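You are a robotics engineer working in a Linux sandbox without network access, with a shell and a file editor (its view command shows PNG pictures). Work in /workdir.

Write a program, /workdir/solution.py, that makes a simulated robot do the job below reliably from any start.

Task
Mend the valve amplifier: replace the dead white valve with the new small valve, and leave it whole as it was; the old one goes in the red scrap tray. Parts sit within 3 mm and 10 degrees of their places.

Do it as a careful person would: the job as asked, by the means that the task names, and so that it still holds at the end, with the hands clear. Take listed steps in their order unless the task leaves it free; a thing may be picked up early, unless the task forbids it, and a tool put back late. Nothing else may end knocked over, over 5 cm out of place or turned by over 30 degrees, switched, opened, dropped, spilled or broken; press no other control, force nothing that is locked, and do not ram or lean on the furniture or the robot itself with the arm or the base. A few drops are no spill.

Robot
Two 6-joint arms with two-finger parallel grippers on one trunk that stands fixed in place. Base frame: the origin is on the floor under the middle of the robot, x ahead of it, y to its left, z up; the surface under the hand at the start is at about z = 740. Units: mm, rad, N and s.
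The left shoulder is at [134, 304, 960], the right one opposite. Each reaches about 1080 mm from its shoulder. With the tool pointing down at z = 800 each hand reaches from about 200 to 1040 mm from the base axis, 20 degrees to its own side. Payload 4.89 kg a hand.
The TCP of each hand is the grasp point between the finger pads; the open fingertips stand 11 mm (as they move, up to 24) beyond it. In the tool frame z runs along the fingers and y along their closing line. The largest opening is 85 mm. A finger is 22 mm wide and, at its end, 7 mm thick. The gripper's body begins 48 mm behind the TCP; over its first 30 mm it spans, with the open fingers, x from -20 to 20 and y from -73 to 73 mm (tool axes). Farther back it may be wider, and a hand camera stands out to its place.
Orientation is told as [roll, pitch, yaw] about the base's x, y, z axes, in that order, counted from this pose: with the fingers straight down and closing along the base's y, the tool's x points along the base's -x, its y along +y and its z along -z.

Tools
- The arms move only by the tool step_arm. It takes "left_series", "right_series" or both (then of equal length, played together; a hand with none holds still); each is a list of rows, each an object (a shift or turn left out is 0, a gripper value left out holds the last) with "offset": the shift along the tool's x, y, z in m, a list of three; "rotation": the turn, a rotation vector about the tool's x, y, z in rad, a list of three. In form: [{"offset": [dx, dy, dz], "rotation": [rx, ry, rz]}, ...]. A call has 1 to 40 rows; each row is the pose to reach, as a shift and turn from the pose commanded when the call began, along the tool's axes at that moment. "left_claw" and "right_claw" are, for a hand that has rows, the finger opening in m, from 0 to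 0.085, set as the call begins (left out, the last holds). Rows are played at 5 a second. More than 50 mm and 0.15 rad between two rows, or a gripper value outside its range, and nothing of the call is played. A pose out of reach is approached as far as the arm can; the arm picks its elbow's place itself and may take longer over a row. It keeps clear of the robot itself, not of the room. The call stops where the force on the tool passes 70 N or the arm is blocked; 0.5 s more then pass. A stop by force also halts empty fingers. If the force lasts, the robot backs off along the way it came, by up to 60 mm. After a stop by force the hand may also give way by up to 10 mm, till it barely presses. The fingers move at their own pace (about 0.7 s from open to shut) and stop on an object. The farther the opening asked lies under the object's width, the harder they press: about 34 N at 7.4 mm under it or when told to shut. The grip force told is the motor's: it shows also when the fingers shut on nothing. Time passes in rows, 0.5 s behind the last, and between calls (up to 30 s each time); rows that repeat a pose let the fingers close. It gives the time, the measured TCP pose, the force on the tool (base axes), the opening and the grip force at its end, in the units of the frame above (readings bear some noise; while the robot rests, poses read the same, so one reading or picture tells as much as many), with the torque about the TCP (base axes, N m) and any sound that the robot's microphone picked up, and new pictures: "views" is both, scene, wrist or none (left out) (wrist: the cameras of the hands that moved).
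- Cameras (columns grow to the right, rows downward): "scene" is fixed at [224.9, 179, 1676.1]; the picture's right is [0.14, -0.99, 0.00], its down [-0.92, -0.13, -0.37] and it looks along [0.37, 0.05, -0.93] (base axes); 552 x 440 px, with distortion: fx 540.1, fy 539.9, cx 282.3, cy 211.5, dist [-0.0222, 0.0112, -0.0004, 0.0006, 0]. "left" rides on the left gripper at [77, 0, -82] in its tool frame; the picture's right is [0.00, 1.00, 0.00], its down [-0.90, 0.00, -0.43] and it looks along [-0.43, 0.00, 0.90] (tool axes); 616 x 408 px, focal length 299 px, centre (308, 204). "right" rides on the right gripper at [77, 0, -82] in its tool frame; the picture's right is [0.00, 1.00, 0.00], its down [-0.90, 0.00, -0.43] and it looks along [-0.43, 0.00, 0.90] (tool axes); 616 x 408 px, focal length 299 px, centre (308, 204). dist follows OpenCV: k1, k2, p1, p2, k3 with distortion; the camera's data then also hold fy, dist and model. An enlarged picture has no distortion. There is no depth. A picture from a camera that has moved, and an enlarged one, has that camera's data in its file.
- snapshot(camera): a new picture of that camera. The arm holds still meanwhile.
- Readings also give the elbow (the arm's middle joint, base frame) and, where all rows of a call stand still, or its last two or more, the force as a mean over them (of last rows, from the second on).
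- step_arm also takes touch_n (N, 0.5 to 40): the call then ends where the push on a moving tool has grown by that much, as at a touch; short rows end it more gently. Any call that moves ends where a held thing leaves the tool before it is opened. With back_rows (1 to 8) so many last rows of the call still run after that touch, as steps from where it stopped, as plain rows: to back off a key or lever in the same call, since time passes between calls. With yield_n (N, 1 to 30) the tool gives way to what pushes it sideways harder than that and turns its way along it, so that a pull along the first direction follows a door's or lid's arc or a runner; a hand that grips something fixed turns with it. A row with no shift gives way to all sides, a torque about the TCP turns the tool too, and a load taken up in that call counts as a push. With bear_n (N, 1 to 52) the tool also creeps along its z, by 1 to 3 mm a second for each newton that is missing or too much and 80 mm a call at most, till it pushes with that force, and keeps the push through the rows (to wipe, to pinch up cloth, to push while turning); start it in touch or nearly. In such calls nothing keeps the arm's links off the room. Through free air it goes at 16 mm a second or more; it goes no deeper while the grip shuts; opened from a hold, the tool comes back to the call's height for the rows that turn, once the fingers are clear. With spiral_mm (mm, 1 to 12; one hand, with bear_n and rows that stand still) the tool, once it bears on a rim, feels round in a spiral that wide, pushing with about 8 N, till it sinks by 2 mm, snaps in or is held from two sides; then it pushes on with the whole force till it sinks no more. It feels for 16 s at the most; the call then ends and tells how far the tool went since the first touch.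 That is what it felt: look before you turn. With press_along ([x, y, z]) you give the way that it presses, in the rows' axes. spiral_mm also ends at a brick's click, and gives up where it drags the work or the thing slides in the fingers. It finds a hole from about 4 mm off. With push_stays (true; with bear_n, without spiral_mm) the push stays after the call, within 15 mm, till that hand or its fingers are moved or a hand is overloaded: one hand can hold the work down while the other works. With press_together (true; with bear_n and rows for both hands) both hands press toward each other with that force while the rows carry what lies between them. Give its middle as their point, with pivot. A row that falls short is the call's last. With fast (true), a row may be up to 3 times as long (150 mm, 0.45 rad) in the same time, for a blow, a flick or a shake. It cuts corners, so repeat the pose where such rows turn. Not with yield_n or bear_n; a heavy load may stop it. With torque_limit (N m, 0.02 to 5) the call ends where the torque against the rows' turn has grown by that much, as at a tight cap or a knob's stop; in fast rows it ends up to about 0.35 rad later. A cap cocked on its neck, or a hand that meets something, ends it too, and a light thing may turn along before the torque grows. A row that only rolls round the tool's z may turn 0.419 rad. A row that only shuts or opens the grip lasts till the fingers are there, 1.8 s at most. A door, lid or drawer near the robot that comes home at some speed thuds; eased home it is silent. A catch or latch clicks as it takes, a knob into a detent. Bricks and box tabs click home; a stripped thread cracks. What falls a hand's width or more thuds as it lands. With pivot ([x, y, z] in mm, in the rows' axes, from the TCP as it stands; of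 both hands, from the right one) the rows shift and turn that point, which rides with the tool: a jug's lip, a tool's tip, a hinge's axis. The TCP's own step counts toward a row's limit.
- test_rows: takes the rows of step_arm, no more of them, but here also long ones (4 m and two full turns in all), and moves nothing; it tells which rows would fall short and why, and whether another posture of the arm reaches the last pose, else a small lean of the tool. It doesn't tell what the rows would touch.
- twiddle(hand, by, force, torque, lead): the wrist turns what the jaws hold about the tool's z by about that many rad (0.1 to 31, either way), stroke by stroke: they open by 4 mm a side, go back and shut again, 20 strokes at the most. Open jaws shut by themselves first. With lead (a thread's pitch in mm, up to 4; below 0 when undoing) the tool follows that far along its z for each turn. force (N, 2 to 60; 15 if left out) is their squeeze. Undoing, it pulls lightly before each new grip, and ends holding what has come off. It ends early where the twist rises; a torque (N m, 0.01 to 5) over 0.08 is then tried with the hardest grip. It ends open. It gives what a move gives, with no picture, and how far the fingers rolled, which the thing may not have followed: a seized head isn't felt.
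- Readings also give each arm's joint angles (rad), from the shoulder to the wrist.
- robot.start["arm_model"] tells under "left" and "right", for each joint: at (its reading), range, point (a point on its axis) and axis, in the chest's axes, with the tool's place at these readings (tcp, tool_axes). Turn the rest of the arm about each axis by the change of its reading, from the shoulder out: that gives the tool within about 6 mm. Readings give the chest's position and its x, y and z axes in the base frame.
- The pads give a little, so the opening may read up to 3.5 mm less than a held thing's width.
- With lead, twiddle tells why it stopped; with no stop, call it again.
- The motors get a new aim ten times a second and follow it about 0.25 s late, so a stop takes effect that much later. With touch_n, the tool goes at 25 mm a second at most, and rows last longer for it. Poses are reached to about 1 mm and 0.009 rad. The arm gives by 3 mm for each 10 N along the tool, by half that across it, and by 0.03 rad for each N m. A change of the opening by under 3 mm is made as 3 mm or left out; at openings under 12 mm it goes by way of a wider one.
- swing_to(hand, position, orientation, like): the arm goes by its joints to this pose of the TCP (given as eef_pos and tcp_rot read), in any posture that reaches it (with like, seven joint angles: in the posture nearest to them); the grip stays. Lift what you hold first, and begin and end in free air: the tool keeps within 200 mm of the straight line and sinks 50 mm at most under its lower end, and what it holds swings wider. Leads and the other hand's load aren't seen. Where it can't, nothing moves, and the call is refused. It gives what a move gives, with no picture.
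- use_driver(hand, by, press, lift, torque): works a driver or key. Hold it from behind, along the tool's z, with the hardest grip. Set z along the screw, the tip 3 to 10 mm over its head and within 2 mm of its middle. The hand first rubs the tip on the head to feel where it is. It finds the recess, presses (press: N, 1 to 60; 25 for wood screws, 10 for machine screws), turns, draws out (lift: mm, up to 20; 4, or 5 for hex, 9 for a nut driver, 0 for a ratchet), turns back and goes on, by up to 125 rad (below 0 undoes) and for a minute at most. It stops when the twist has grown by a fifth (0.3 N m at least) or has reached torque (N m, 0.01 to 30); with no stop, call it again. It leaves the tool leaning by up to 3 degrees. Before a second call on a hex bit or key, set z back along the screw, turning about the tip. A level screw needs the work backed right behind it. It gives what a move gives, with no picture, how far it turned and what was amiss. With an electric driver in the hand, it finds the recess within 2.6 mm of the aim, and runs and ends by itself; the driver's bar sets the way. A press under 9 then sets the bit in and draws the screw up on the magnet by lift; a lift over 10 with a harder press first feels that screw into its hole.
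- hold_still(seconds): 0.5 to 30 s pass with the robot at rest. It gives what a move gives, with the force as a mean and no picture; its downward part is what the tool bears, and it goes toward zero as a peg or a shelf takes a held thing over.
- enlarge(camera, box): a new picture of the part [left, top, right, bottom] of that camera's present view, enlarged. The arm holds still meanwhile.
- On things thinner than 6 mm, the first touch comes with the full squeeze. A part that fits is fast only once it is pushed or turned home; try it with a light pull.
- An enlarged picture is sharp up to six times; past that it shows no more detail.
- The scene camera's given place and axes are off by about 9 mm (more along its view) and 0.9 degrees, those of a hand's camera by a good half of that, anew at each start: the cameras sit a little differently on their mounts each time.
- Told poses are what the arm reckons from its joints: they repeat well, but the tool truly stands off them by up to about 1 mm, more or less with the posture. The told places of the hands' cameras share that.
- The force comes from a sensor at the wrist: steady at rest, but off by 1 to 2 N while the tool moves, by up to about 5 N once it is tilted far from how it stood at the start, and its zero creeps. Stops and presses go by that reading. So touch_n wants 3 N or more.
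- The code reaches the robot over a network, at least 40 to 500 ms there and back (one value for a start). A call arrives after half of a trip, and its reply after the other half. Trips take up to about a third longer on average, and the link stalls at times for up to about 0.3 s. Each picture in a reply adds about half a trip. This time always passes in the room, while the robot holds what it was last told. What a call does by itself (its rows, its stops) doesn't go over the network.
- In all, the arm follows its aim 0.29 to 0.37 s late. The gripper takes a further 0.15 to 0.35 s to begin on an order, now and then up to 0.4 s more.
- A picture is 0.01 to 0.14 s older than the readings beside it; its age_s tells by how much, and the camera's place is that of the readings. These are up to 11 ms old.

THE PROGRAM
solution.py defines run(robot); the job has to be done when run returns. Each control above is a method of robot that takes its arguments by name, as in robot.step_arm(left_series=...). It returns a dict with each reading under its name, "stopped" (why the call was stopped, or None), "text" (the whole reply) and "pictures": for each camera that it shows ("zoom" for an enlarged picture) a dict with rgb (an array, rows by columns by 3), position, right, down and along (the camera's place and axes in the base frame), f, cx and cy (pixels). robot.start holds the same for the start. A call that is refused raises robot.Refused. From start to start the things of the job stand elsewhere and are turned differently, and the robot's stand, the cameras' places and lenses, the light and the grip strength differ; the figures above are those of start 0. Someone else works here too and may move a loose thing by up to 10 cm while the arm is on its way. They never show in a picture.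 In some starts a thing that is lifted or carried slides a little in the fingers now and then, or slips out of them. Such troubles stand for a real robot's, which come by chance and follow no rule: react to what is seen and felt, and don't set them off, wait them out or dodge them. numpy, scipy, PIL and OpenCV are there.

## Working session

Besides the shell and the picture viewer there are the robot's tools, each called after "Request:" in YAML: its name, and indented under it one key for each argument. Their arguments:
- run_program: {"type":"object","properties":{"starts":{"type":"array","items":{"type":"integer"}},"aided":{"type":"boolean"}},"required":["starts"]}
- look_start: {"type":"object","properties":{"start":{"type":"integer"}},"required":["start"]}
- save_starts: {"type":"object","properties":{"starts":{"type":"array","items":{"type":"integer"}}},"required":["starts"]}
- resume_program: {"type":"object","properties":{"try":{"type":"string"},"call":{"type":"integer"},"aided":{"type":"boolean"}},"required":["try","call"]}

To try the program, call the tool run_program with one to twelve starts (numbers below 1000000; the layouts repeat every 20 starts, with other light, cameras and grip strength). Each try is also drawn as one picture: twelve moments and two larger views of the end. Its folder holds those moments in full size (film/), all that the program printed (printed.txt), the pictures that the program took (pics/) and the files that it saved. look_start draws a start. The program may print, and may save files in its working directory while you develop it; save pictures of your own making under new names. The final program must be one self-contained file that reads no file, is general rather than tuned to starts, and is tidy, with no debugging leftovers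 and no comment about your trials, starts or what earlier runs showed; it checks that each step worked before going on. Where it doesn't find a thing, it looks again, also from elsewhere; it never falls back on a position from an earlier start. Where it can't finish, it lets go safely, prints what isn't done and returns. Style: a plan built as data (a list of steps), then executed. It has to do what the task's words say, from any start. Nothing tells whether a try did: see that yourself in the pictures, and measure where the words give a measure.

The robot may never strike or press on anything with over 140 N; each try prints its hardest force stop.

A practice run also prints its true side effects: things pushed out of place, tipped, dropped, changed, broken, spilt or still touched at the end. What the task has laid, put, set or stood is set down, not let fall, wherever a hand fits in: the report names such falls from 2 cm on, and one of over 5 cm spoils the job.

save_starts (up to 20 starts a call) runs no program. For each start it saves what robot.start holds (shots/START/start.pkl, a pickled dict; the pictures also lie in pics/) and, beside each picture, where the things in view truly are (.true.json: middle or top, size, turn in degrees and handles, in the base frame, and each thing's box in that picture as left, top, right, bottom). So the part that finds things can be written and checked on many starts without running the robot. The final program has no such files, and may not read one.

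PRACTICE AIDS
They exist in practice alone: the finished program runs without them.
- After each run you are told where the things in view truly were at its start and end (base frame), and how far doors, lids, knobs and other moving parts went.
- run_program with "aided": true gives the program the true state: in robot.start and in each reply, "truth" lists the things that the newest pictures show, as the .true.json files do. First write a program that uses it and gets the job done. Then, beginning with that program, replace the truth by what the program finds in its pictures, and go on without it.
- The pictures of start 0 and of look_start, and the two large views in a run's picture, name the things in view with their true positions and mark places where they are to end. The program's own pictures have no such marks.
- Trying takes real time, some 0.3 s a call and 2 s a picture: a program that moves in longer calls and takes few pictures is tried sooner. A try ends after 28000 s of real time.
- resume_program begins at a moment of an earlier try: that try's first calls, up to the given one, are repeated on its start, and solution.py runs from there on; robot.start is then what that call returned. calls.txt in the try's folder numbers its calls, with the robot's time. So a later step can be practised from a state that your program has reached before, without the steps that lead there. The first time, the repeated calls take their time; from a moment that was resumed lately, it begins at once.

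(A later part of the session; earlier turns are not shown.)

```bash
cd /workdir; ls; ls runs | tail -20; wc -l dev/p*.py; cat dev/p1_motion.py
```

```text
dev
pics
runs
shots
solution.py
start0
011_start15
011_start16
011_start17
011_start18
011_start19
012_start0
013_start0
014_start0
015_start1
015_start15
015_start3
015_start4
015_start5
015_start8
016_start1
016_start15
016_start18
016_start4
016_start5
016_start8
  499 dev/p1_motion.py
  350 dev/p2_vision.py
  655 dev/p3_job.py
 1504 total
"""Replace the dead valve of a valve amplifier with the left hand.

The can comes off and is stood on the bench, the dead valve is laid in the tray, the new one is
stood in its wooden block, taken again from above with its stripe toward the hand camera and
pushed home, and the can goes back on. Lengths are in mm, poses are 4 x 4 matrices in the base
frame. A part's own frame has its origin at its foot and z along its axis.
"""
import contextlib
import copy
import itertools
import math
from collections import namedtuple
from dataclasses import dataclass

import cv2
import numpy as np
from scipy.spatial.transform import Rotation

TABLE = 740.0
DECK = TABLE + 55.0
SOCKET_TOP = DECK + 15.0
BLOCK_TOP = TABLE + 22.0
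TRAY_FLOOR = TABLE + 4.0
TRAY_RIM = TABLE + 32.0
SPIGOT = 14.0
PAD_TIP = 22.0
FULLY_OPEN = 85.0
LEANS = np.radians([40, 33, 47, 55, 26, 19])

# A drum is a round piece of a part whose outline shows as a step in one of a picture's maps.
Drum = namedtuple("Drum", "radius lip low high is_top channel step")
# Radius is where the fingers hold, girth what it lies on; stations are places for a side grip.
# Seat is the height of its foot over the deck when it is home.
Kind = namedtuple("Kind", "length radius girth seat stations drum")
VALVE = Kind(86.0, 14.5, 16.0, 1.0, (54.0, 61.0, 68.0), Drum(16.0, 0.0, 14.5, 36.5, False, 0, 0.3))
CAN = Kind(92.0, 20.0, 20.5, 0.0, (55.0, 70.0, 40.0), Drum(19.85, 0.6, 0.0, 91.7, True, 1, 0.35))
HOLE = Drum(11.4, 0.0, 22.0, 22.0, True, 0, 0.6)

# The amplifier about its small socket, x away from the front: centre, half sizes, rounding.
CHASSIS = [((38, 55, DECK - 28), (85, 170, 28), 0)]
FITTINGS = [
    ((-54, 30, DECK - 28), (8, 125, 11), 0),
    ((0, 0, DECK + 7), (15, 15, 6), 2),
    ((80, 45, DECK + 30), (38, 36, 30), 0),
    ((82, 165, DECK + 36), (41, 43, 36), 0),
    ((87, -85, DECK + 20), (0, 0, 22), 18),
    ((0, 117, DECK + 45), (0, 0, 43), 19),
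    ((0, 177, DECK + 45), (0, 0, 43), 19),
]
PEDALS = [((230, -560, TABLE + 45), (90, 270, 45), 0)]
TRAY_WALLS = [((0, 0, 2), (65, 45, 2), 0)] + [box for side in (-1, 1) for box in (
    ((side * 63.5, 0, 16), (1.5, 45, 16), 0), ((0, side * 43.5, 16), (65, 1.5, 16), 0))]
TRUNK = [((-20, 0, 420), (170, 520, 420), 0), ((60, 420, 900), (0, 0, 70), 80)]

X, Y, Z = np.eye(3)


class Trouble(Exception):
    """A step did not work out; it may be tried again."""


class NoRoom(Trouble):
    """None of the poses that would do is in reach and clear."""


# ---------------------------------------------------------------------------------- geometry

def unit(v):
    return v / np.linalg.norm(v, axis=-1, keepdims=True)


def rigid(position=(0, 0, 0), turn=(0, 0, 0)):
    pose = np.eye(4)
    pose[:3, :3] = cv2.Rodrigues(np.array(turn, float))[0]
    pose[:3, 3] = position
    return pose


def spin(angle):
    return rigid(turn=Z * angle)


def frame(position, z, x):
    z = unit(np.asarray(z, float))
    x = unit(x - z * (z @ x))
    pose = rigid(position)
    pose[:3, :3] = np.column_stack([x, np.cross(z, x), z])
    return pose


def moved(pose, shift):
    return rigid(shift) @ pose


def turned(pose, pivot, turn):
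    return rigid(pivot, turn) @ moved(pose, -pivot)


def place(pose, points):
    return np.asarray(points, float) @ pose[:3, :3].T + pose[:3, 3]


def apart(one, other):
    """How far two poses lie apart as seen from above."""
    return float(np.linalg.norm((one - other)[:2, 3]))


def inverse(pose):
    return np.linalg.inv(pose)


def turn_of(pose):
    return Rotation.from_matrix(pose[:3, :3]).as_rotvec()


def heading(angle):
    return np.array([math.cos(angle), math.sin(angle), 0.0])


def bearing(v):
    return math.atan2(v[1], v[0])


def wrap(angle):
    return (angle + math.pi) % math.tau - math.pi


def degrees(*angles):
    return [math.radians(a) for a in angles]


def circle(count):
    return np.arange(count) * math.tau / count


def lying(kind, x, y, yaw, floor=TABLE):
    """A part on its side with its middle over (x, y), its top toward yaw and its x axis up."""
    return frame(np.array([x, y, floor + kind.girth]) - heading(yaw) * kind.length / 2, heading(yaw), Z)


def attitude(yaw, pitch=0.0, roll=0.0):
    """The tool's turn, counted from fingers down and camera toward the robot."""
    return spin(yaw) @ rigid(turn=Y * pitch) @ rigid(turn=X * roll) @ rigid(turn=Y * math.pi)


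def middle(kind, pose):
    return place(pose, Z * kind.length / 2)


def between(start, end, stride, swing, long_way=False):
    """Poses on a straight line from start to end, with the twist about the tool's z kept apart."""
    z0, z1 = start[:3, 2], end[:3, 2]
    axis = np.cross(z0, z1)
    tilt = axis / max(np.linalg.norm(axis), 1e-9) * math.atan2(np.linalg.norm(axis), z0 @ z1)
    rest = inverse(rigid(turn=tilt) @ start) @ end
    twist = bearing(rest[:3, 0])
    if long_way:
        twist -= math.copysign(math.tau, twist)
    shift = end[:3, 3] - start[:3, 3]
    count = math.ceil(max(np.linalg.norm(shift) / stride, math.hypot(np.linalg.norm(tilt), twist) / swing, 1))
    poses = []
    for part in np.arange(1, count + 1) / count:
        pose = rigid(turn=tilt * part) @ start @ spin(twist * part)
        pose[:3, 3] = start[:3, 3] + shift * part
        poses.append(pose)
    return poses


# ------------------------------------------------------------------------------------- the arm

class Linkage:
    """One arm's kinematics, from the model that the robot tells."""

    JOINTS = [0, 1, 3, 4, 5, 6]

    def __init__(self, start, side):
        model, chest = start["arm_model"][side], np.array(start["chest position"])
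        self.home = np.array(model["at"])[self.JOINTS]
        self.low, self.high = (np.array(model["range"])[self.JOINTS] + [0.08, -0.08]).T
        self.low[2], self.low[4], self.high[4] = 0.4, 0.45, 2.5
        self.points = np.array(model["point"])[self.JOINTS] + chest
        self.axes = unit(np.array(model["axis"])[self.JOINTS])
        self.tool = frame(model["tcp"] + chest, model["tool_axes"][2], np.array(model["tool_axes"][0]))

    def forward(self, angles):
        turn, shift, points, axes = np.eye(3), np.zeros(3), [], []
        for point, axis, angle in zip(self.points, self.axes, angles - self.home):
            points.append(turn @ point + shift)
            axes.append(turn @ axis)
            turn = turn @ cv2.Rodrigues(axis * angle)[0]
            shift = points[-1] - turn @ point
        chain = rigid(shift)
        chain[:3, :3] = turn
        return chain @ self.tool, np.array(points), np.array(axes)

    def solve(self, pose, near=None):
        """Joint angles for a pose: next to the angles given, else in the arm's usual posture."""
        angles = (self.home if near is None else near).copy()
        if near is None:
            angles[5] += bearing((inverse(self.tool) @ pose)[:3, 0]) * (self.axes[5] @ self.tool[:3, 2])
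        for _ in range(25):
            reached, points, axes = self.forward(angles)
            error = np.r_[(pose - reached)[:3, 3] / 300, cv2.Rodrigues(pose[:3, :3] @ reached[:3, :3].T)[0].ravel()]
            if np.linalg.norm(error) < 2e-3:
                if near is None:
                    angles[5] = wrap(angles[5])
                return angles if np.all((self.low < angles) & (angles < self.high)) else None
            slope = np.vstack([np.cross(axes, reached[:3, 3] - points).T / 300, axes.T])
            step = np.linalg.solve(slope.T @ slope + 1e-4 * np.eye(6), slope.T @ error)
            angles += step * min(1.0, 0.5 / np.abs(step).max())
        return None

    def balls(self, angles):
        """Forearm and wrist as spheres (x, y, z, radius), with room to spare."""
        _, (_, _, elbow, wrist, knuckle, hand), axes = self.forward(angles)
        outward = unit(wrist - knuckle)
        forearm = [np.r_[elbow + (wrist - elbow) * t, 72 - 20 * t] for t in np.linspace(0, 1, 7)]
        return np.array(forearm + [np.r_[p, 54] for p in (
            wrist + 20 * outward, (wrist + knuckle) / 2, knuckle - 10 * axes[4], (knuckle + hand) / 2, hand)])


def hand_balls(opening):
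    """Fingers, gripper and camera as spheres in the tool frame; the first 16 are the pads."""
    half, drawn = opening / 2, 11 * max(0.0, (opening - 35) / 50) ** 2
    pads = [(x, s * (half + y), z - drawn, r) for s in (-1, 1) for x, y, z, r in (
        (-7, 4, 18, 4), (7, 4, 18, 4), (-5, 5, 8, 6), (5, 5, 8, 6),
        (-5, 6, -2, 7), (5, 6, -2, 7), (-5, 6, -12, 7), (5, 6, -12, 7))]
    links = [(0, s * y, z, r) for s in (-1, 1) for y, z, r in (
        (half + 18, -32 - drawn, 15), (half + 5, -38 - drawn, 19), (half / 2 + 36, -56 - drawn, 17),
        (55, -80 - drawn, 19), (18, -72, 26))]
    body = [(0, 0, -115, 46), (0, 0, -150, 46), (0, 0, -190, 48), (-43, 0, -95, 26), (-43, 0, -118, 26),
            (82, 0, -102, 30), (55, 0, -120, 18)]
    return np.array(pads + links + body, float)


def finger_boxes(pose, opening):
    """What the fingers cover in a picture: the two pads, then the links."""
    balls = hand_balls(opening)
    pads = [(pose @ rigid((0, side * (opening / 2 + 4), balls[0, 2] - 16)), np.array([11, 4, 20]), 0)
            for side in (-1, 1)]
    return pads + ball_boxes(pose, balls[16:26])


def ball_boxes(pose, balls):
    return [(pose @ rigid(ball[:3]), np.zeros(3), ball[3]) for ball in balls]


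def part_balls(kind, pose):
    along = np.linspace(10, kind.length - 10, 5)
    return np.column_stack([place(pose, np.outer(along, Z)), np.full(5, kind.girth)])


class Arm:
    """Plays poses on one arm and keeps its latest readings."""

    def __init__(self, robot, side):
        self.robot, self.side, self.reading = robot, side, robot.start
        self.linkage = Linkage(robot.start, side)
        self.aim = self.pose
        self.heard = ""
        self.watch = None

    @property
    def pose(self):
        pose = rigid(self.reading[self.side + "_eef_pos"])
        pose[:3, :3] = Rotation.from_euler("xyz", self.reading[self.side + "_tcp_rot"]).as_matrix() * [-1, 1, -1]
        return pose

    @property
    def angles(self):
        return np.array(self.reading[self.side + "_joint angles"])[Linkage.JOINTS]

    @property
    def opening(self):
        return self.reading[self.side + "_opening"]

    def play(self, poses, claw=None, **options):
        """Go through the poses. Returns why the robot stopped early, or None."""
        for first in range(0, len(poses), 40):
            chunk, back = poses[first:first + 40], inverse(self.aim)
            rows = [{"offset": ((back @ p)[:3, 3] / 1000).tolist(), "rotation": turn_of(back @ p).tolist()}
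                    for p in chunk]
            order = {self.side + "_series": rows}
            if claw is not None:
                order[self.side + "_claw"] = claw / 1000
            self.reading = self.robot.step_arm(**order, **options)
            self.heard += " " + str(self.reading.get("heard", ""))
            gap = inverse(chunk[-1]) @ self.pose
            if self.reading["stopped"] or "bear_n" in options or np.linalg.norm(gap[:3, 3]) > 4:
                self.aim = self.pose
            else:
                self.aim = chunk[-1] @ rigid(gap[:3, 3] * 0.4, turn_of(gap) * 0.4)
            if self.watch:
                self.watch()
            if self.reading["stopped"]:
                return self.reading["stopped"]
        return None

    def line(self, goal, stride=25.0, swing=0.1, rest=0, **options):
        return self.play(between(self.aim, goal, stride, swing) + [goal] * rest, **options)

    def fingers(self, opening):
        self.play([self.aim] * 3, claw=opening)


# ------------------------------------------------------------------------------------ the room

class Room:
    """What is known to stand about, as named groups of rounded boxes."""

    def __init__(self):
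        self.groups = {}
        self.put("table", np.eye(4), [((1000, 0, TABLE - 50), (2000, 2000, 50), 0)])
        self.put("trunk", np.eye(4), TRUNK)

    def put(self, name, pose, boxes):
        self.groups[name] = [(pose @ rigid(centre), np.array(half, float), rounding)
                             for centre, half, rounding in boxes]

    def put_part(self, name, kind, pose):
        self.put(name, pose, [((0, 0, kind.length / 2), (0, 0, kind.length / 2 - 12), kind.girth)])

    def forget(self, name):
        self.groups.pop(name, None)

    def boxes(self, ignore=()):
        return [box for name, group in self.groups.items() if name not in ignore for box in group]

    def clearance(self, balls, ignore=()):
        poses, halves, roundings = (np.array(column) for column in zip(*self.boxes(ignore)))
        local = np.einsum("nbi,bij->nbj", balls[:, None, :3] - poses[:, :3, 3], poses[:, :3, :3])
        beyond = np.abs(local) - halves
        distance = np.linalg.norm(np.maximum(beyond, 0), axis=2) + np.minimum(beyond.max(axis=2), 0)
        return float((distance - roundings - balls[:, 3:]).min())


Option = namedtuple("Option", "cost poses note", defaults=[None])


class Pilot:
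    """Chooses poses and ways for the working arm that keep clear of the room."""

    def __init__(self, arm, room):
        self.arm, self.room = arm, room
        self.load = np.zeros((0, 4))
        self.crossings = []

    def clearance(self, pose, angles, opening, ignore=(), loaded=False):
        hand = np.vstack([hand_balls(opening), self.load]) if loaded else hand_balls(opening)
        hand[:, :3] = place(pose, hand[:, :3])
        links = self.arm.linkage.balls(angles)
        folded = np.linalg.norm(hand[:, None, :3] - links[:8, :3], axis=2) - hand[:, 3:] - links[:8, 3]
        low = self.room.clearance(hand[:16], ignore)
        rest = self.room.clearance(np.vstack([hand[16:], links]), ignore)
        spare = self.room.clearance(np.vstack([hand, links]), (*ignore, "table"))
        return min(low, rest, folded.min()), spare

    def choose(self, options, opening, ignore=(), sequel=None, wanted=15.0):
        """The best option whose poses are all in reach and clear, or None. Sequel adds to its cost."""
        best, least = None, math.inf
        for option in sorted(options, key=lambda o: o.cost):
            if option.cost >= least:
                break
            angles, room_left = None, wanted
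            for pose in option.poses:
                angles = self.arm.linkage.solve(pose, angles)
                hard, spare = (-1, 0) if angles is None else self.clearance(pose, angles, opening, ignore)
                if hard < 0:
                    break
                room_left = min(room_left, spare)
            else:
                cost = option.cost + 2 * (1 - room_left / wanted) + 0.1 * np.abs(angles - self.arm.angles).max()
                if sequel and cost < least:
                    cost += sequel(option.note)
                if cost < least:
                    best, least = option, cost
        return best and best._replace(cost=least)

    def ways(self, start, goal):
        """Lists of corners to go by, the short and low ones first."""
        def over(pose, height, where=None):
            return moved(pose, np.r_[(pose[:2, 3] if where is None else where), height] - pose[:3, 3])

        def effort(corners):
            points = np.array([c[:3, 3] for c in [start] + corners])
            return np.linalg.norm(np.diff(points, axis=0), axis=1).sum() + 3 * bool(len(self.load)) * points[:, 2].max()

        ways = [[goal]]
        for rise in (0, 25, 55, 90, 140, 200):
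            height = max(start[2, 3], goal[2, 3]) + rise
            ways.append([over(start, height), over(goal, height), goal])
            for spot in self.crossings:
                ways.append([over(start, height), over(start, height, spot), over(goal, height, spot),
                             over(goal, height), goal])
                ways += [[over(start, height), over(end, height, spot), over(goal, height), goal]
                         for end in (start, goal)]
        return sorted(ways, key=effort)

    def route(self, goal, opening, ignore=(), margin=6.0):
        start, first, last = self.arm.aim, self.arm.angles, self.arm.linkage.solve(goal)
        if last is None:
            return None
        ends = [(pose[:3, 3], self.clearance(pose, angles, opening, ignore, True)[0] - 1)
                for pose, angles in ((start, first), (goal, last))]
        stride, swing = (30.0, 0.12) if len(self.load) else (42.0, 0.14)

        def needed(pose):
            """The margin, but less near an end that is itself tight."""
            near = [(gap, np.linalg.norm(pose[:3, 3] - at)) for at, gap in ends]
            return min(margin, *(min(gap + 0.1 * way, max(gap, 0.1 * way - 12, 0)) for gap, way in near))

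        def trace(poses, angles):
            for pose in poses:
                angles = self.arm.linkage.solve(pose, angles)
                if angles is None or self.clearance(pose, angles, opening, ignore, True)[0] < needed(pose):
                    return None
            return angles

        for corners in self.ways(start, goal):
            poses, angles = [start], first
            for corner in corners:
                if np.allclose(corner, poses[-1], atol=1e-3):
                    continue
                turning = not np.allclose(corner[:3, :3], poses[-1][:3, :3], atol=0.02)
                for long_way in (False, True)[:1 + turning]:
                    leg = between(poses[-1], corner, stride, swing, long_way)
                    reached = trace(leg, angles)
                    if reached is not None:
                        poses, angles = poses + leg + [corner], reached
                        break
                else:
                    break
            else:
                return poses[1:] or [goal]
        return None

    def reach(self, options, claw=None, ignore=(), opening=None, sequel=None):
        """Go to the first pose of the best option that there is a way to, and return that option."""
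        options = list(options)
        for _ in range(5):
            best = self.choose(options, opening or claw or self.arm.opening, ignore, sequel)
            if best is None:
                break
            poses = self.route(best.poses[0], max(self.arm.opening, claw or 0))
            if poses is not None:
                self.follow(poses, claw)
                return best
            options = [option for option in options if option.poses is not best.poses]
        raise NoRoom("the arm has no room there")

    def follow(self, poses, claw=None):
        stopped = self.arm.play(poses + poses[-1:], claw)
        if stopped or np.linalg.norm((self.arm.pose - poses[-1])[:3, 3]) > 5:
            raise Trouble("the arm did not get there: %s" % (stopped or "it fell short"))


# --------------------------------------------------------------------------------------- grips

def grip_on(station, depth, lean, flipped=False):
    """The tool in a part's frame, coming from its +x side and leaning over its top by lean.

    The tool's axis meets the part's at station, depth beyond the TCP. The camera is on the
    side of the part's foot unless flipped.
    """
    z = -X * math.cos(lean) - Z * math.sin(lean)
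    x = X * math.sin(lean) - Z * math.cos(lean)
    return frame(Z * station - z * depth, z, -x if flipped else x)


def side_grips(kind, leans, rolls=(0.0,), skews=(0.0,)):
    """Grips on a lying part that keep the fingertips just off the ground, each with its cost.

    A grip is rolled about the part's axis and skewed about the upright; the part follows a skew.
    """
    for lean, roll, skew, station, flipped in itertools.product(leans, rolls, skews, kind.stations, (False, True)):
        corner = 11 * abs(math.sin(lean)) * math.cos(roll) + (kind.radius + 12) * abs(math.sin(roll))
        depth = PAD_TIP - (kind.girth - 3 - corner) / (math.cos(lean) * math.cos(roll))
        if depth < 19:
            cost = abs(lean - leans[0]) + 3 * abs(roll) + 4 * abs(skew) + abs(station - kind.stations[0]) / 20
            grip = spin(roll) @ grip_on(station, max(depth, 4.0), lean, flipped)
            yield cost + 0.2 * flipped, turned(grip, Z * station, X * skew)


def top_grips(kind, facing, turns):
    """Grips from above with the camera toward facing, give or take turns; they lean only at need."""
    for turn, lean in itertools.product(turns, degrees(0, 4, -4, 8, -8, 12, -12, 16, -16)):
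        yield abs(turn) + 6 * abs(lean), spin(facing + turn) @ grip_on(kind.length - 24, 0.0, math.pi / 2 + lean)


def squared(grip):
    """The grip as it is once the pads have centred the part and lined it up between them."""
    part = inverse(grip)
    axis = unit(part[:3, 2] * [1, 0, 1])
    station = -part[:3, 3] @ part[:3, 2]
    return inverse(frame(place(part, Z * station) * [1, 0, 1] - axis * station, axis, part[:3, 0]))


def backed(pose, distance):
    return pose @ rigid(-Z * distance)
```

```bash
cd /workdir; cat dev/p2_vision.py
```

```text
# ------------------------------------------------------------------------------------ pictures

Look = namedtuple("Look", "shade warm red grain")
Match = namedtuple("Match", "points pixels normals weights")
Find = namedtuple("Find", "score pose")


class View:
    """A picture of the hand camera, as maps of shade, warmth, redness and grain."""

    def __init__(self, picture, mount_error, distance):
        self.told = frame(picture["position"], picture["along"], np.array(picture["right"]))
        self.mount_error = mount_error
        self.focal, self.centre = picture["f"], np.array([picture["cx"], picture["cy"]]) - 0.5
        self.scale = self.focal / distance
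        self.rgb = picture["rgb"].astype(np.float32)
        self.sharp = self.maps(0.8)
        self.soft = self.maps(max(0.6, 0.7 * self.scale))

    def maps(self, blur):
        rgb = cv2.GaussianBlur(self.rgb, (0, 0), blur)
        floor = 0.1 * float(rgb.mean()) + 3
        light, shade = np.log(rgb + floor), np.log(rgb.mean(axis=2) + floor)
        slope = np.hypot(*np.gradient(shade)) * np.float32(self.scale)
        grain = cv2.GaussianBlur(slope, (0, 0), 1.5 * self.scale)
        return np.dstack([shade, light[..., 0] - light[..., 2], light[..., 0] - light[..., 1], grain])

    @property
    def pose(self):
        return self.told @ rigid(self.mount_error[:3], self.mount_error[3:])

    def project(self, points, pose=None):
        local = place(inverse(self.pose if pose is None else pose), points)
        return self.centre + self.focal * local[..., :2] / np.maximum(local[..., 2:], 1.0)

    def without(self, boxes, margin=0.0):
        """This view with all that these rounded boxes cover blanked out."""
        blind = np.zeros(self.rgb.shape[:2], np.uint8)
        corners = np.array(list(itertools.product((-1, 1), repeat=3)))
        camera = self.pose
        for pose, half, rounding in boxes:
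            points = place(pose, corners * half)
            halo = (rounding + margin) * np.array([camera[:3, :3] @ heading(a) for a in circle(10)])
            points = (points[:, None] + halo).reshape(-1, 3)
            points = points[(points - camera[:3, 3]) @ camera[:3, 2] > 10]
            if len(points) > 2:
                cv2.fillConvexPoly(blind, cv2.convexHull(self.project(points).astype(np.int32)), 1)
        view = copy.copy(self)
        view.sharp, view.soft = (np.where(blind[..., None], np.float32("nan"), m) for m in (self.sharp, self.soft))
        return view

    @staticmethod
    def read(maps, pixels):
        flat = pixels.reshape(-1, pixels.shape[-2], 2).astype(np.float32)
        values = cv2.remap(maps, flat, None, cv2.INTER_LINEAR, borderValue=[math.nan] * 4)
        return values.reshape(*pixels.shape[:-1], maps.shape[2])

    def means(self, points):
        """The mean look of each row of points; NaN where too few of them are in sight."""
        values = self.read(self.soft, self.project(points))
        seen = np.isfinite(values[..., 0]).sum(axis=-1)
        total = np.nansum(values, axis=-2).T
        return Look(*np.where(seen >= min(5, 0.4 * points.shape[-2]), total / np.maximum(seen, 1), np.nan))


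# A template has groups of probe points in a thing's frame, and a rule that turns their mean looks
# into clues which are about 1 each where the thing is. Laid gives the thing's pose at (x, y, yaw).
class Template(namedtuple("Template", "probes rule laid period least drum", defaults=[0.5, None])):
    @property
    def centre(self):
        return place(inverse(self.laid(0)), self.laid(0)[2, 3] * Z)

    @property
    def size(self):
        return max(np.linalg.norm(points - self.centre, axis=1).max() for points in self.probes.values())

    def yaw_of(self, pose):
        return bearing((pose @ inverse(self.laid(0)))[:3, 0])


def lattice(xs, ys, zs):
    return np.array(list(itertools.product(xs, ys, zs)), float)


def ring(radius, z, count=12):
    return np.array([heading(a) * radius + Z * z for a in circle(count)])


def oblong(x, y, z):
    steps = np.linspace(-0.75, 0.75, 5)
    return np.vstack([lattice([side], steps * y, [z]) for side in (-x, x)] +
                     [lattice(steps * x, [side], [z]) for side in (-y, y)])


def standing(floor):
    return lambda yaw: rigid(Z * floor, Z * yaw)


def scan(views, template, spots, yaws):
    """The best score of a template among the spots (x, y) and yaws, and where it was reached."""
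    best, shifts = (-math.inf, None, None), np.column_stack([spots, np.zeros(len(spots))])[:, None]
    for yaw in yaws:
        probes = {name: shifts + place(template.laid(yaw), points) for name, points in template.probes.items()}
        clues = np.tanh([template.rule(**{name: view.means(p) for name, p in probes.items()}) for view in views])
        seen = np.isfinite(clues).sum(axis=0)
        clues = np.where(seen > 0, np.nansum(clues, axis=0) / np.maximum(seen, 1), 0.2)
        scores = clues.mean(axis=0) + clues.min(axis=0).clip(max=0.2) - 0.2
        if scores.max() > best[0]:
            best = (float(scores.max()), spots[scores.argmax()], yaw)
    return best


def search(views, template, centre, reach, step=5.0, yaw=0.0, swing=math.pi):
    """Scan the ground about centre coarsely, then ever more finely about the best place."""
    reach, turn, swing = np.broadcast_to(reach, 2), min(0.26, swing / 3), min(swing, template.period / 2)
    for _ in range(3):
        xs, ys = (np.arange(-r, r + step / 2, step) for r in reach)
        yaws = yaw + np.arange(-swing, swing + 1e-3, turn) if template.period else [yaw]
        score, centre, yaw = scan(views, template, lattice(xs, ys, [0])[:, :2] + centre[:2], yaws)
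        reach, step, swing, turn = (step * 1.2,) * 2, step * 0.3, turn, turn / 3
    return Find(score, moved(template.laid(yaw), [*centre, 0]))


def standing_can(floor):
    def rule(rim, wall, mouth, around):
        return [(around.warm - rim.warm) / 0.6, (around.warm - wall.warm) / 0.5, -rim.warm / 0.7,
                (mouth.warm - rim.warm + 0.5) / 0.8]

    probes = {"rim": ring(17, CAN.length), "wall": np.vstack([ring(19, 15, 7), ring(19, 55, 7)]),
              "mouth": ring(4, CAN.length - 5, 4), "around": np.vstack([ring(27, CAN.length), ring(34, 0)])}
    return Template(probes, rule, standing(floor), 0.0, 0.6, CAN.drum)


def lying_can(floor):
    def rule(body, left, right, front, back):
        return [(side.warm - body.warm) / 0.6 for side in (left, right, front, back)] + [-body.warm / 0.7]

    along, across = np.linspace(8, 84, 6), (-14, 0, 14)
    probes = {"body": lattice([0], (-17, 0, 17), np.linspace(3, 89, 6)),
              "left": lattice([0], [25], along), "right": lattice([0], [-25], along),
              "front": lattice([0], across, [-7]), "back": lattice([0], across, [99])}
    return Template(probes, rule, lambda yaw: lying(CAN, 0, 0, yaw, floor), math.pi, 0.5, CAN.drum)


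def lying_valve(floor):
    def rule(base, beside, pins, glass, dome, left, right, ends):
        return [(beside.shade - base.shade) / 0.35, (dome.shade - base.shade) / 0.6,
                (pins.grain - base.grain) / 0.06, (pins.grain + dome.grain - 2 * ends.grain) / 0.12,
                (glass.grain - left.grain) / 0.05, (glass.grain - right.grain) / 0.05,
                2 - 5 * (left.grain + right.grain + beside.grain + ends.grain) / (pins.grain + dome.grain + 1e-3) / 2]

    along = np.linspace(42, 80, 5)
    probes = {"base": lattice([0], (-12, -6, 6, 12), (18, 25, 32)), "beside": lattice([0], (-21, 21), (18, 25, 32)),
              "pins": lattice([0], (-7, 0, 7), (3, 9)), "glass": lattice([0], (-6, 0, 6), (40, 47, 58, 69)),
              "dome": lattice([0], (-7, 0, 7), (75, 81)), "ends": lattice([0], (-9, 0, 9), (-9, 95)),
              "left": lattice([0], [21], along), "right": lattice([0], [-21], along)}
    return Template(probes, rule, lambda yaw: lying(VALVE, 0, 0, yaw, floor), math.tau, 0.75, VALVE.drum)


def block_rule(hole, collar, edge, corners, around):
    return [(collar.shade - hole.shade) / 1.2, (collar.red - around.red) / 0.25,
            (edge.red - around.red) / 0.25, (corners.red - around.red) / 0.25, collar.warm / 0.5]


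def tray_rule(floor, **sides):
    return [floor.red / 0.7] + [(sides["rim%d" % i].red - sides["beyond%d" % i].red) / 0.9 for i in range(4)]


def leaflet_rule(foot, below, left, beyond_left, right, beyond_right):
    return [(foot.shade - below.shade) / 0.9, (left.shade - beyond_left.shade) / 0.9,
            (right.shade - beyond_right.shade) / 0.9]


def wall_rule(bench, wall, beyond):
    return [(bench.warm - wall.warm) / 0.3, (bench.warm - beyond.warm) / 0.3]


BLOCK = Template({"hole": ring(7, 20, 6), "collar": ring(14, 22), "edge": oblong(27, 27, 22),
                  "corners": lattice((-26, 26), (-26, 26), [22]), "around": oblong(35, 35, 22)},
                 block_rule, standing(TABLE), math.pi / 2, 0.5, HOLE)
TRAY = Template({"floor": lattice((-40, 0, 40), (-25, 0, 25), [4]),
                 **{"rim%d" % i: side for i, side in enumerate(np.split(oblong(62, 42, 32), 4))},
                 **{"beyond%d" % i: side for i, side in enumerate(np.split(oblong(69, 49, 32), 4))}},
                tray_rule, standing(TABLE), math.pi)
LEAFLET = Template({"foot": lattice([0], np.linspace(-200, 200, 17), (4, 14)),
                    "below": lattice([0], np.linspace(-200, 200, 17), (-6, -20)),
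                    **{name: lattice([0], ys, np.linspace(5, 80, 5)) for name, ys in (
                        ("left", (195, 205)), ("beyond_left", (216, 226)),
                        ("right", (-195, -205)), ("beyond_right", (-216, -226)))}},
                   leaflet_rule, lambda yaw: standing(TABLE)(yaw) @ rigid(turn=Y * 0.46), math.tau)
WALL = Template({name: lattice(np.linspace(-200, 150, 15), ys, [0]) for name, ys in (
    ("bench", (-12, -5)), ("wall", (5, 12)), ("beyond", (25, 40)))}, wall_rule, standing(TABLE), math.tau)


def outline(drum, eye):
    """Points of a drum's outline as seen from eye, and the outline's direction at each."""
    facing, half = bearing(eye), math.acos(min(1.0, drum.radius / math.hypot(*eye[:2])))
    heights = np.arange(drum.low + 2, drum.high - 1, 3.0)
    marks = [(heading(facing + side * half) * drum.radius + Z * z, Z) for side in (-1, 1) for z in heights if half > 0]
    rims = [(drum.radius + drum.lip, drum.low, eye[2] < drum.low), (drum.radius, drum.high, drum.is_top and eye[2] > drum.high)]
    for radius, z, face_seen in rims if drum.is_top or eye[2] < drum.high + 20 else rims[:1]:
        marks += [(heading(facing + a) * radius + Z * z, heading(facing + a + math.pi / 2))
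                  for a in circle(48) - math.pi if (abs(a) > half) == face_seen]
    return np.array(marks).transpose(1, 0, 2)


def match(view, drum, pose, reach):
    """Look for the drum's edges within reach of where they would be at this pose."""
    points, directions = outline(drum, place(inverse(pose), view.pose[:3, 3]))
    pixels = view.project(place(pose, points))
    normals = unit(view.project(place(pose, points + 0.1 * directions)) - pixels)[:, ::-1] * [1, -1]
    inside = view.project(place(pose, Z * (drum.low + drum.high) / 2))
    normals *= np.sign(np.sum(normals * (pixels - inside), axis=1, keepdims=True))
    gap = max(2, round(0.7 * view.scale))
    span = round(reach * view.scale) + gap + 1
    offsets = np.arange(-span, span + 1)
    tracks = pixels[:, None] + offsets[:, None] * normals[:, None]
    values, colours = view.read(view.sharp, tracks)[..., drum.channel], view.read(view.rgb, tracks)
    rises = np.nan_to_num(values[:, 2 * gap:] - values[:, :-2 * gap])
    peaks = (rises * np.exp(-0.5 * (offsets[gap:-gap] / span) ** 2)).argmax(axis=1)
    crest = np.abs(offsets - offsets[peaks + gap, None]) <= gap + 1
    mass = np.linalg.norm(np.gradient(np.nan_to_num(colours), axis=1), axis=2) ** 3 * crest + 1e-12
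    shifts = (mass * offsets).sum(axis=1) / mass.sum(axis=1)
    weights = np.clip(rises[np.arange(len(points)), peaks] / drum.step, 0, 1)
    keep = np.isfinite(values).all(axis=1)
    return Match(points[keep], (pixels + shifts[:, None] * normals)[keep], normals[keep], weights[keep])


def misfit(view, found, pose, camera=None):
    """How far, in mm, the edges that were found lie from the outline at this pose."""
    return np.sum((view.project(place(pose, found.points), camera) - found.pixels) * found.normals, axis=1) / view.scale


def agreement(view, found, pose):
    return float(np.sum(found.weights * (np.abs(misfit(view, found, pose)) < 0.7)) / max(len(found.weights), 30))


def settle(misfits, found, values, spread, tolerance):
    """Robust least squares. Each picture's edges count as eight readings that are good to 0.2 mm."""
    trust = np.concatenate([f.weights ** 2 * 8 / max(len(f.weights), 20) / 0.2 ** 2 for f in found])
    for _ in range(5):
        now = misfits(values)
        slope = np.array([misfits(values + 1e-3 * step) - now for step in np.diag(spread)]) / 1e-3
        weights = trust / (1 + (now / tolerance) ** 2)
        values = values - spread * np.linalg.solve(slope * weights @ slope.T + np.eye(len(spread)),
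                                                   slope @ (weights * now) + values / spread)
    return values


def align(view, drum, model, spread):
    """Fit the pose model(values) to the drum's edges; spread is how far each value may be from 0."""
    values = np.zeros(len(spread))
    for reach in (5.0, 2.5, 1.2, 1.2):
        found = match(view, drum, model(values), reach)
        values = settle(lambda v: misfit(view, found, model(v)), [found], values, np.array(spread), 0.3 * reach)
    return Find(agreement(view, found, model(values)), model(values))


def sliding(pose):
    return lambda values: moved(pose, values)


def pinpoint(view, template, pose, reach):
    """Search closely for a thing about this pose, either way round, and let its edges decide and refine."""
    centre, yaw, best, most = place(pose, template.centre), template.yaw_of(pose), None, -math.inf
    for way in (0, math.pi) if template.period > math.pi else (0,):
        found = search([view], template, centre, reach, 3, yaw + way, 0.3 if reach < 20 else math.pi / 2)
        edges = Find(0.0, None)
        if template.drum:
            pivot = place(found.pose, Z * (template.drum.low + template.drum.high) / 2)
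            edges = align(view, template.drum, lambda v: moved(turned(found.pose, pivot, Z * v[2]), v * [1, 1, 0]),
                          (4, 4, 0.1))
        if found.score + 0.3 * edges.score > most:
            most = found.score + 0.3 * edges.score
            best = Find(found.score, edges.pose if edges.score > 0.55 else found.pose)
    return best


def calibrate(views, can):
    """Find how the camera sits on its mount, and the can's place, from several views of the can."""
    shifts = [(search([view], standing_can(DECK), can[:3, 3], 24, 3).pose - can)[:3, 3] for view in views]
    poses = [align(view, CAN.drum, sliding(moved(can, shift)), (4, 4, 6)).pose for view, shift in zip(views, shifts)]
    values, spread = np.zeros(9), np.array([5, 5, 5, 0.012, 0.012, 0.012, 10, 10, 0.5])

    def misfits(guess):
        pose, mount = moved(can, guess[6:]), rigid(guess[:3], guess[3:6])
        return np.concatenate([misfit(view, f, pose, view.told @ mount) for view, f in zip(views, found)])

    for tolerance in (5.0, 0.6, 0.4):
        found = [match(view, CAN.drum, pose, 1.3) for view, pose in zip(views, poses)]
        values = settle(misfits, found, values, spread, tolerance)
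        views[0].mount_error[:] = values[:6]
        poses = [moved(can, values[6:])] * len(views)
    return Find(float(np.median([agreement(view, f, poses[0]) for view, f in zip(views, found)])), poses[0])


def stripe(view, pose):
    """How plainly the valve's stripe shows, and the valve's pose with its x axis through the stripe."""
    facing = bearing(place(inverse(pose), view.pose[:3, 3]))
    angles = facing + np.radians(np.arange(-78, 78.1, 0.5))
    points = np.array([[heading(a) * VALVE.drum.radius + Z * z for z in (19, 22, 25, 28, 31)] for a in angles])
    shade = np.median(view.read(view.sharp, view.project(place(pose, points)))[..., 0], axis=1)
    count, step = len(shade) - 40, np.nan_to_num
    at = {k: shade[20 + k:20 + k + count] for k in (-20, -18, -7, 7, 18, 20)}
    plain = step(np.minimum(at[-7] - np.maximum(at[-18], at[-20]), at[7] - np.maximum(at[18], at[20])))
    best = plain.argmax()
    mass = np.maximum(plain - 0.5 * plain[best], 0) * (np.abs(np.arange(count) - best) < 14) + 1e-12
    return Find(float(plain[best]), pose @ spin(float(mass @ angles[20:-20] / mass.sum())))


class Eyes:
    """Takes the hand camera to where it sees a place, and takes pictures."""

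    def __init__(self, pilot):
        self.pilot, self.arm, self.room = pilot, pilot.arm, pilot.room
        picture = self.arm.robot.start["pictures"][self.arm.side]
        self.mount = inverse(self.arm.pose) @ frame(picture["position"], picture["along"], np.array(picture["right"]))
        self.size, self.focal = np.array(picture["rgb"].shape[1::-1]), picture["f"]
        self.error = np.zeros(6)

    def shoot(self, target, radius=math.inf, own=False):
        """A picture of the ball of this radius about target; own if that is the thing in the hand."""
        local = place(inverse(self.arm.pose @ self.mount @ rigid(self.error[:3], self.error[3:])), target)
        depth = max(local[2], 30.0)
        half = self.size * np.clip(self.focal * radius / depth / self.size[1], 1 / 12, 1 / 2)
        centre = np.clip(self.size / 2 + self.focal * local[:2] / depth, half, self.size - half)
        box = [int(round(edge)) for edge in np.r_[centre - half, centre + half]]
        picture = self.arm.robot.enlarge(camera=self.arm.side, box=box)["pictures"]["zoom"]
        view, fingers = View(picture, self.error, depth), finger_boxes(self.arm.pose, self.arm.opening)
        return view.without(fingers[:2] if own else fingers + ball_boxes(self.arm.pose, self.pilot.load), 0 if own else 2)

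    def visit(self, target, distance, yaw=0.0, pitch=0.35, aside=(0.0, 0.0)):
        """Bring target before the camera, aside from the middle of the picture by these slopes."""
        loaded, options = len(self.pilot.load) > 0, []
        asides = [(-0.55, -0.25), (0.55, -0.25)] if loaded else [aside]
        for turn, nod, roll, farther, slopes in itertools.product(
                (0, 0.5, -0.5, 1, -1, 2, -2), (0, -0.2, -0.4, -0.65), (0, 0.2, -0.2, 0.4), (1, 1.3), asides):
            tool = attitude(yaw + turn, pitch + nod, roll)
            camera = tool @ self.mount
            ray = camera[:3, :3] @ unit(np.r_[slopes, 1.0])
            pose = moved(tool, target - farther * distance * ray - camera[:3, 3])
            options.append(Option(abs(turn) + 2 * (abs(nod) + abs(roll)) + 4 * (farther - 1), [pose], ray))

        def hidden(ray):
            sight = np.array([[*(target - ray * along), 0.0] for along in np.arange(70, distance, 20)])
            return 3.0 * (self.room.clearance(sight, ("unseen",)) < 12)

        self.pilot.reach(options, None if loaded else FULLY_OPEN, sequel=hidden)
```

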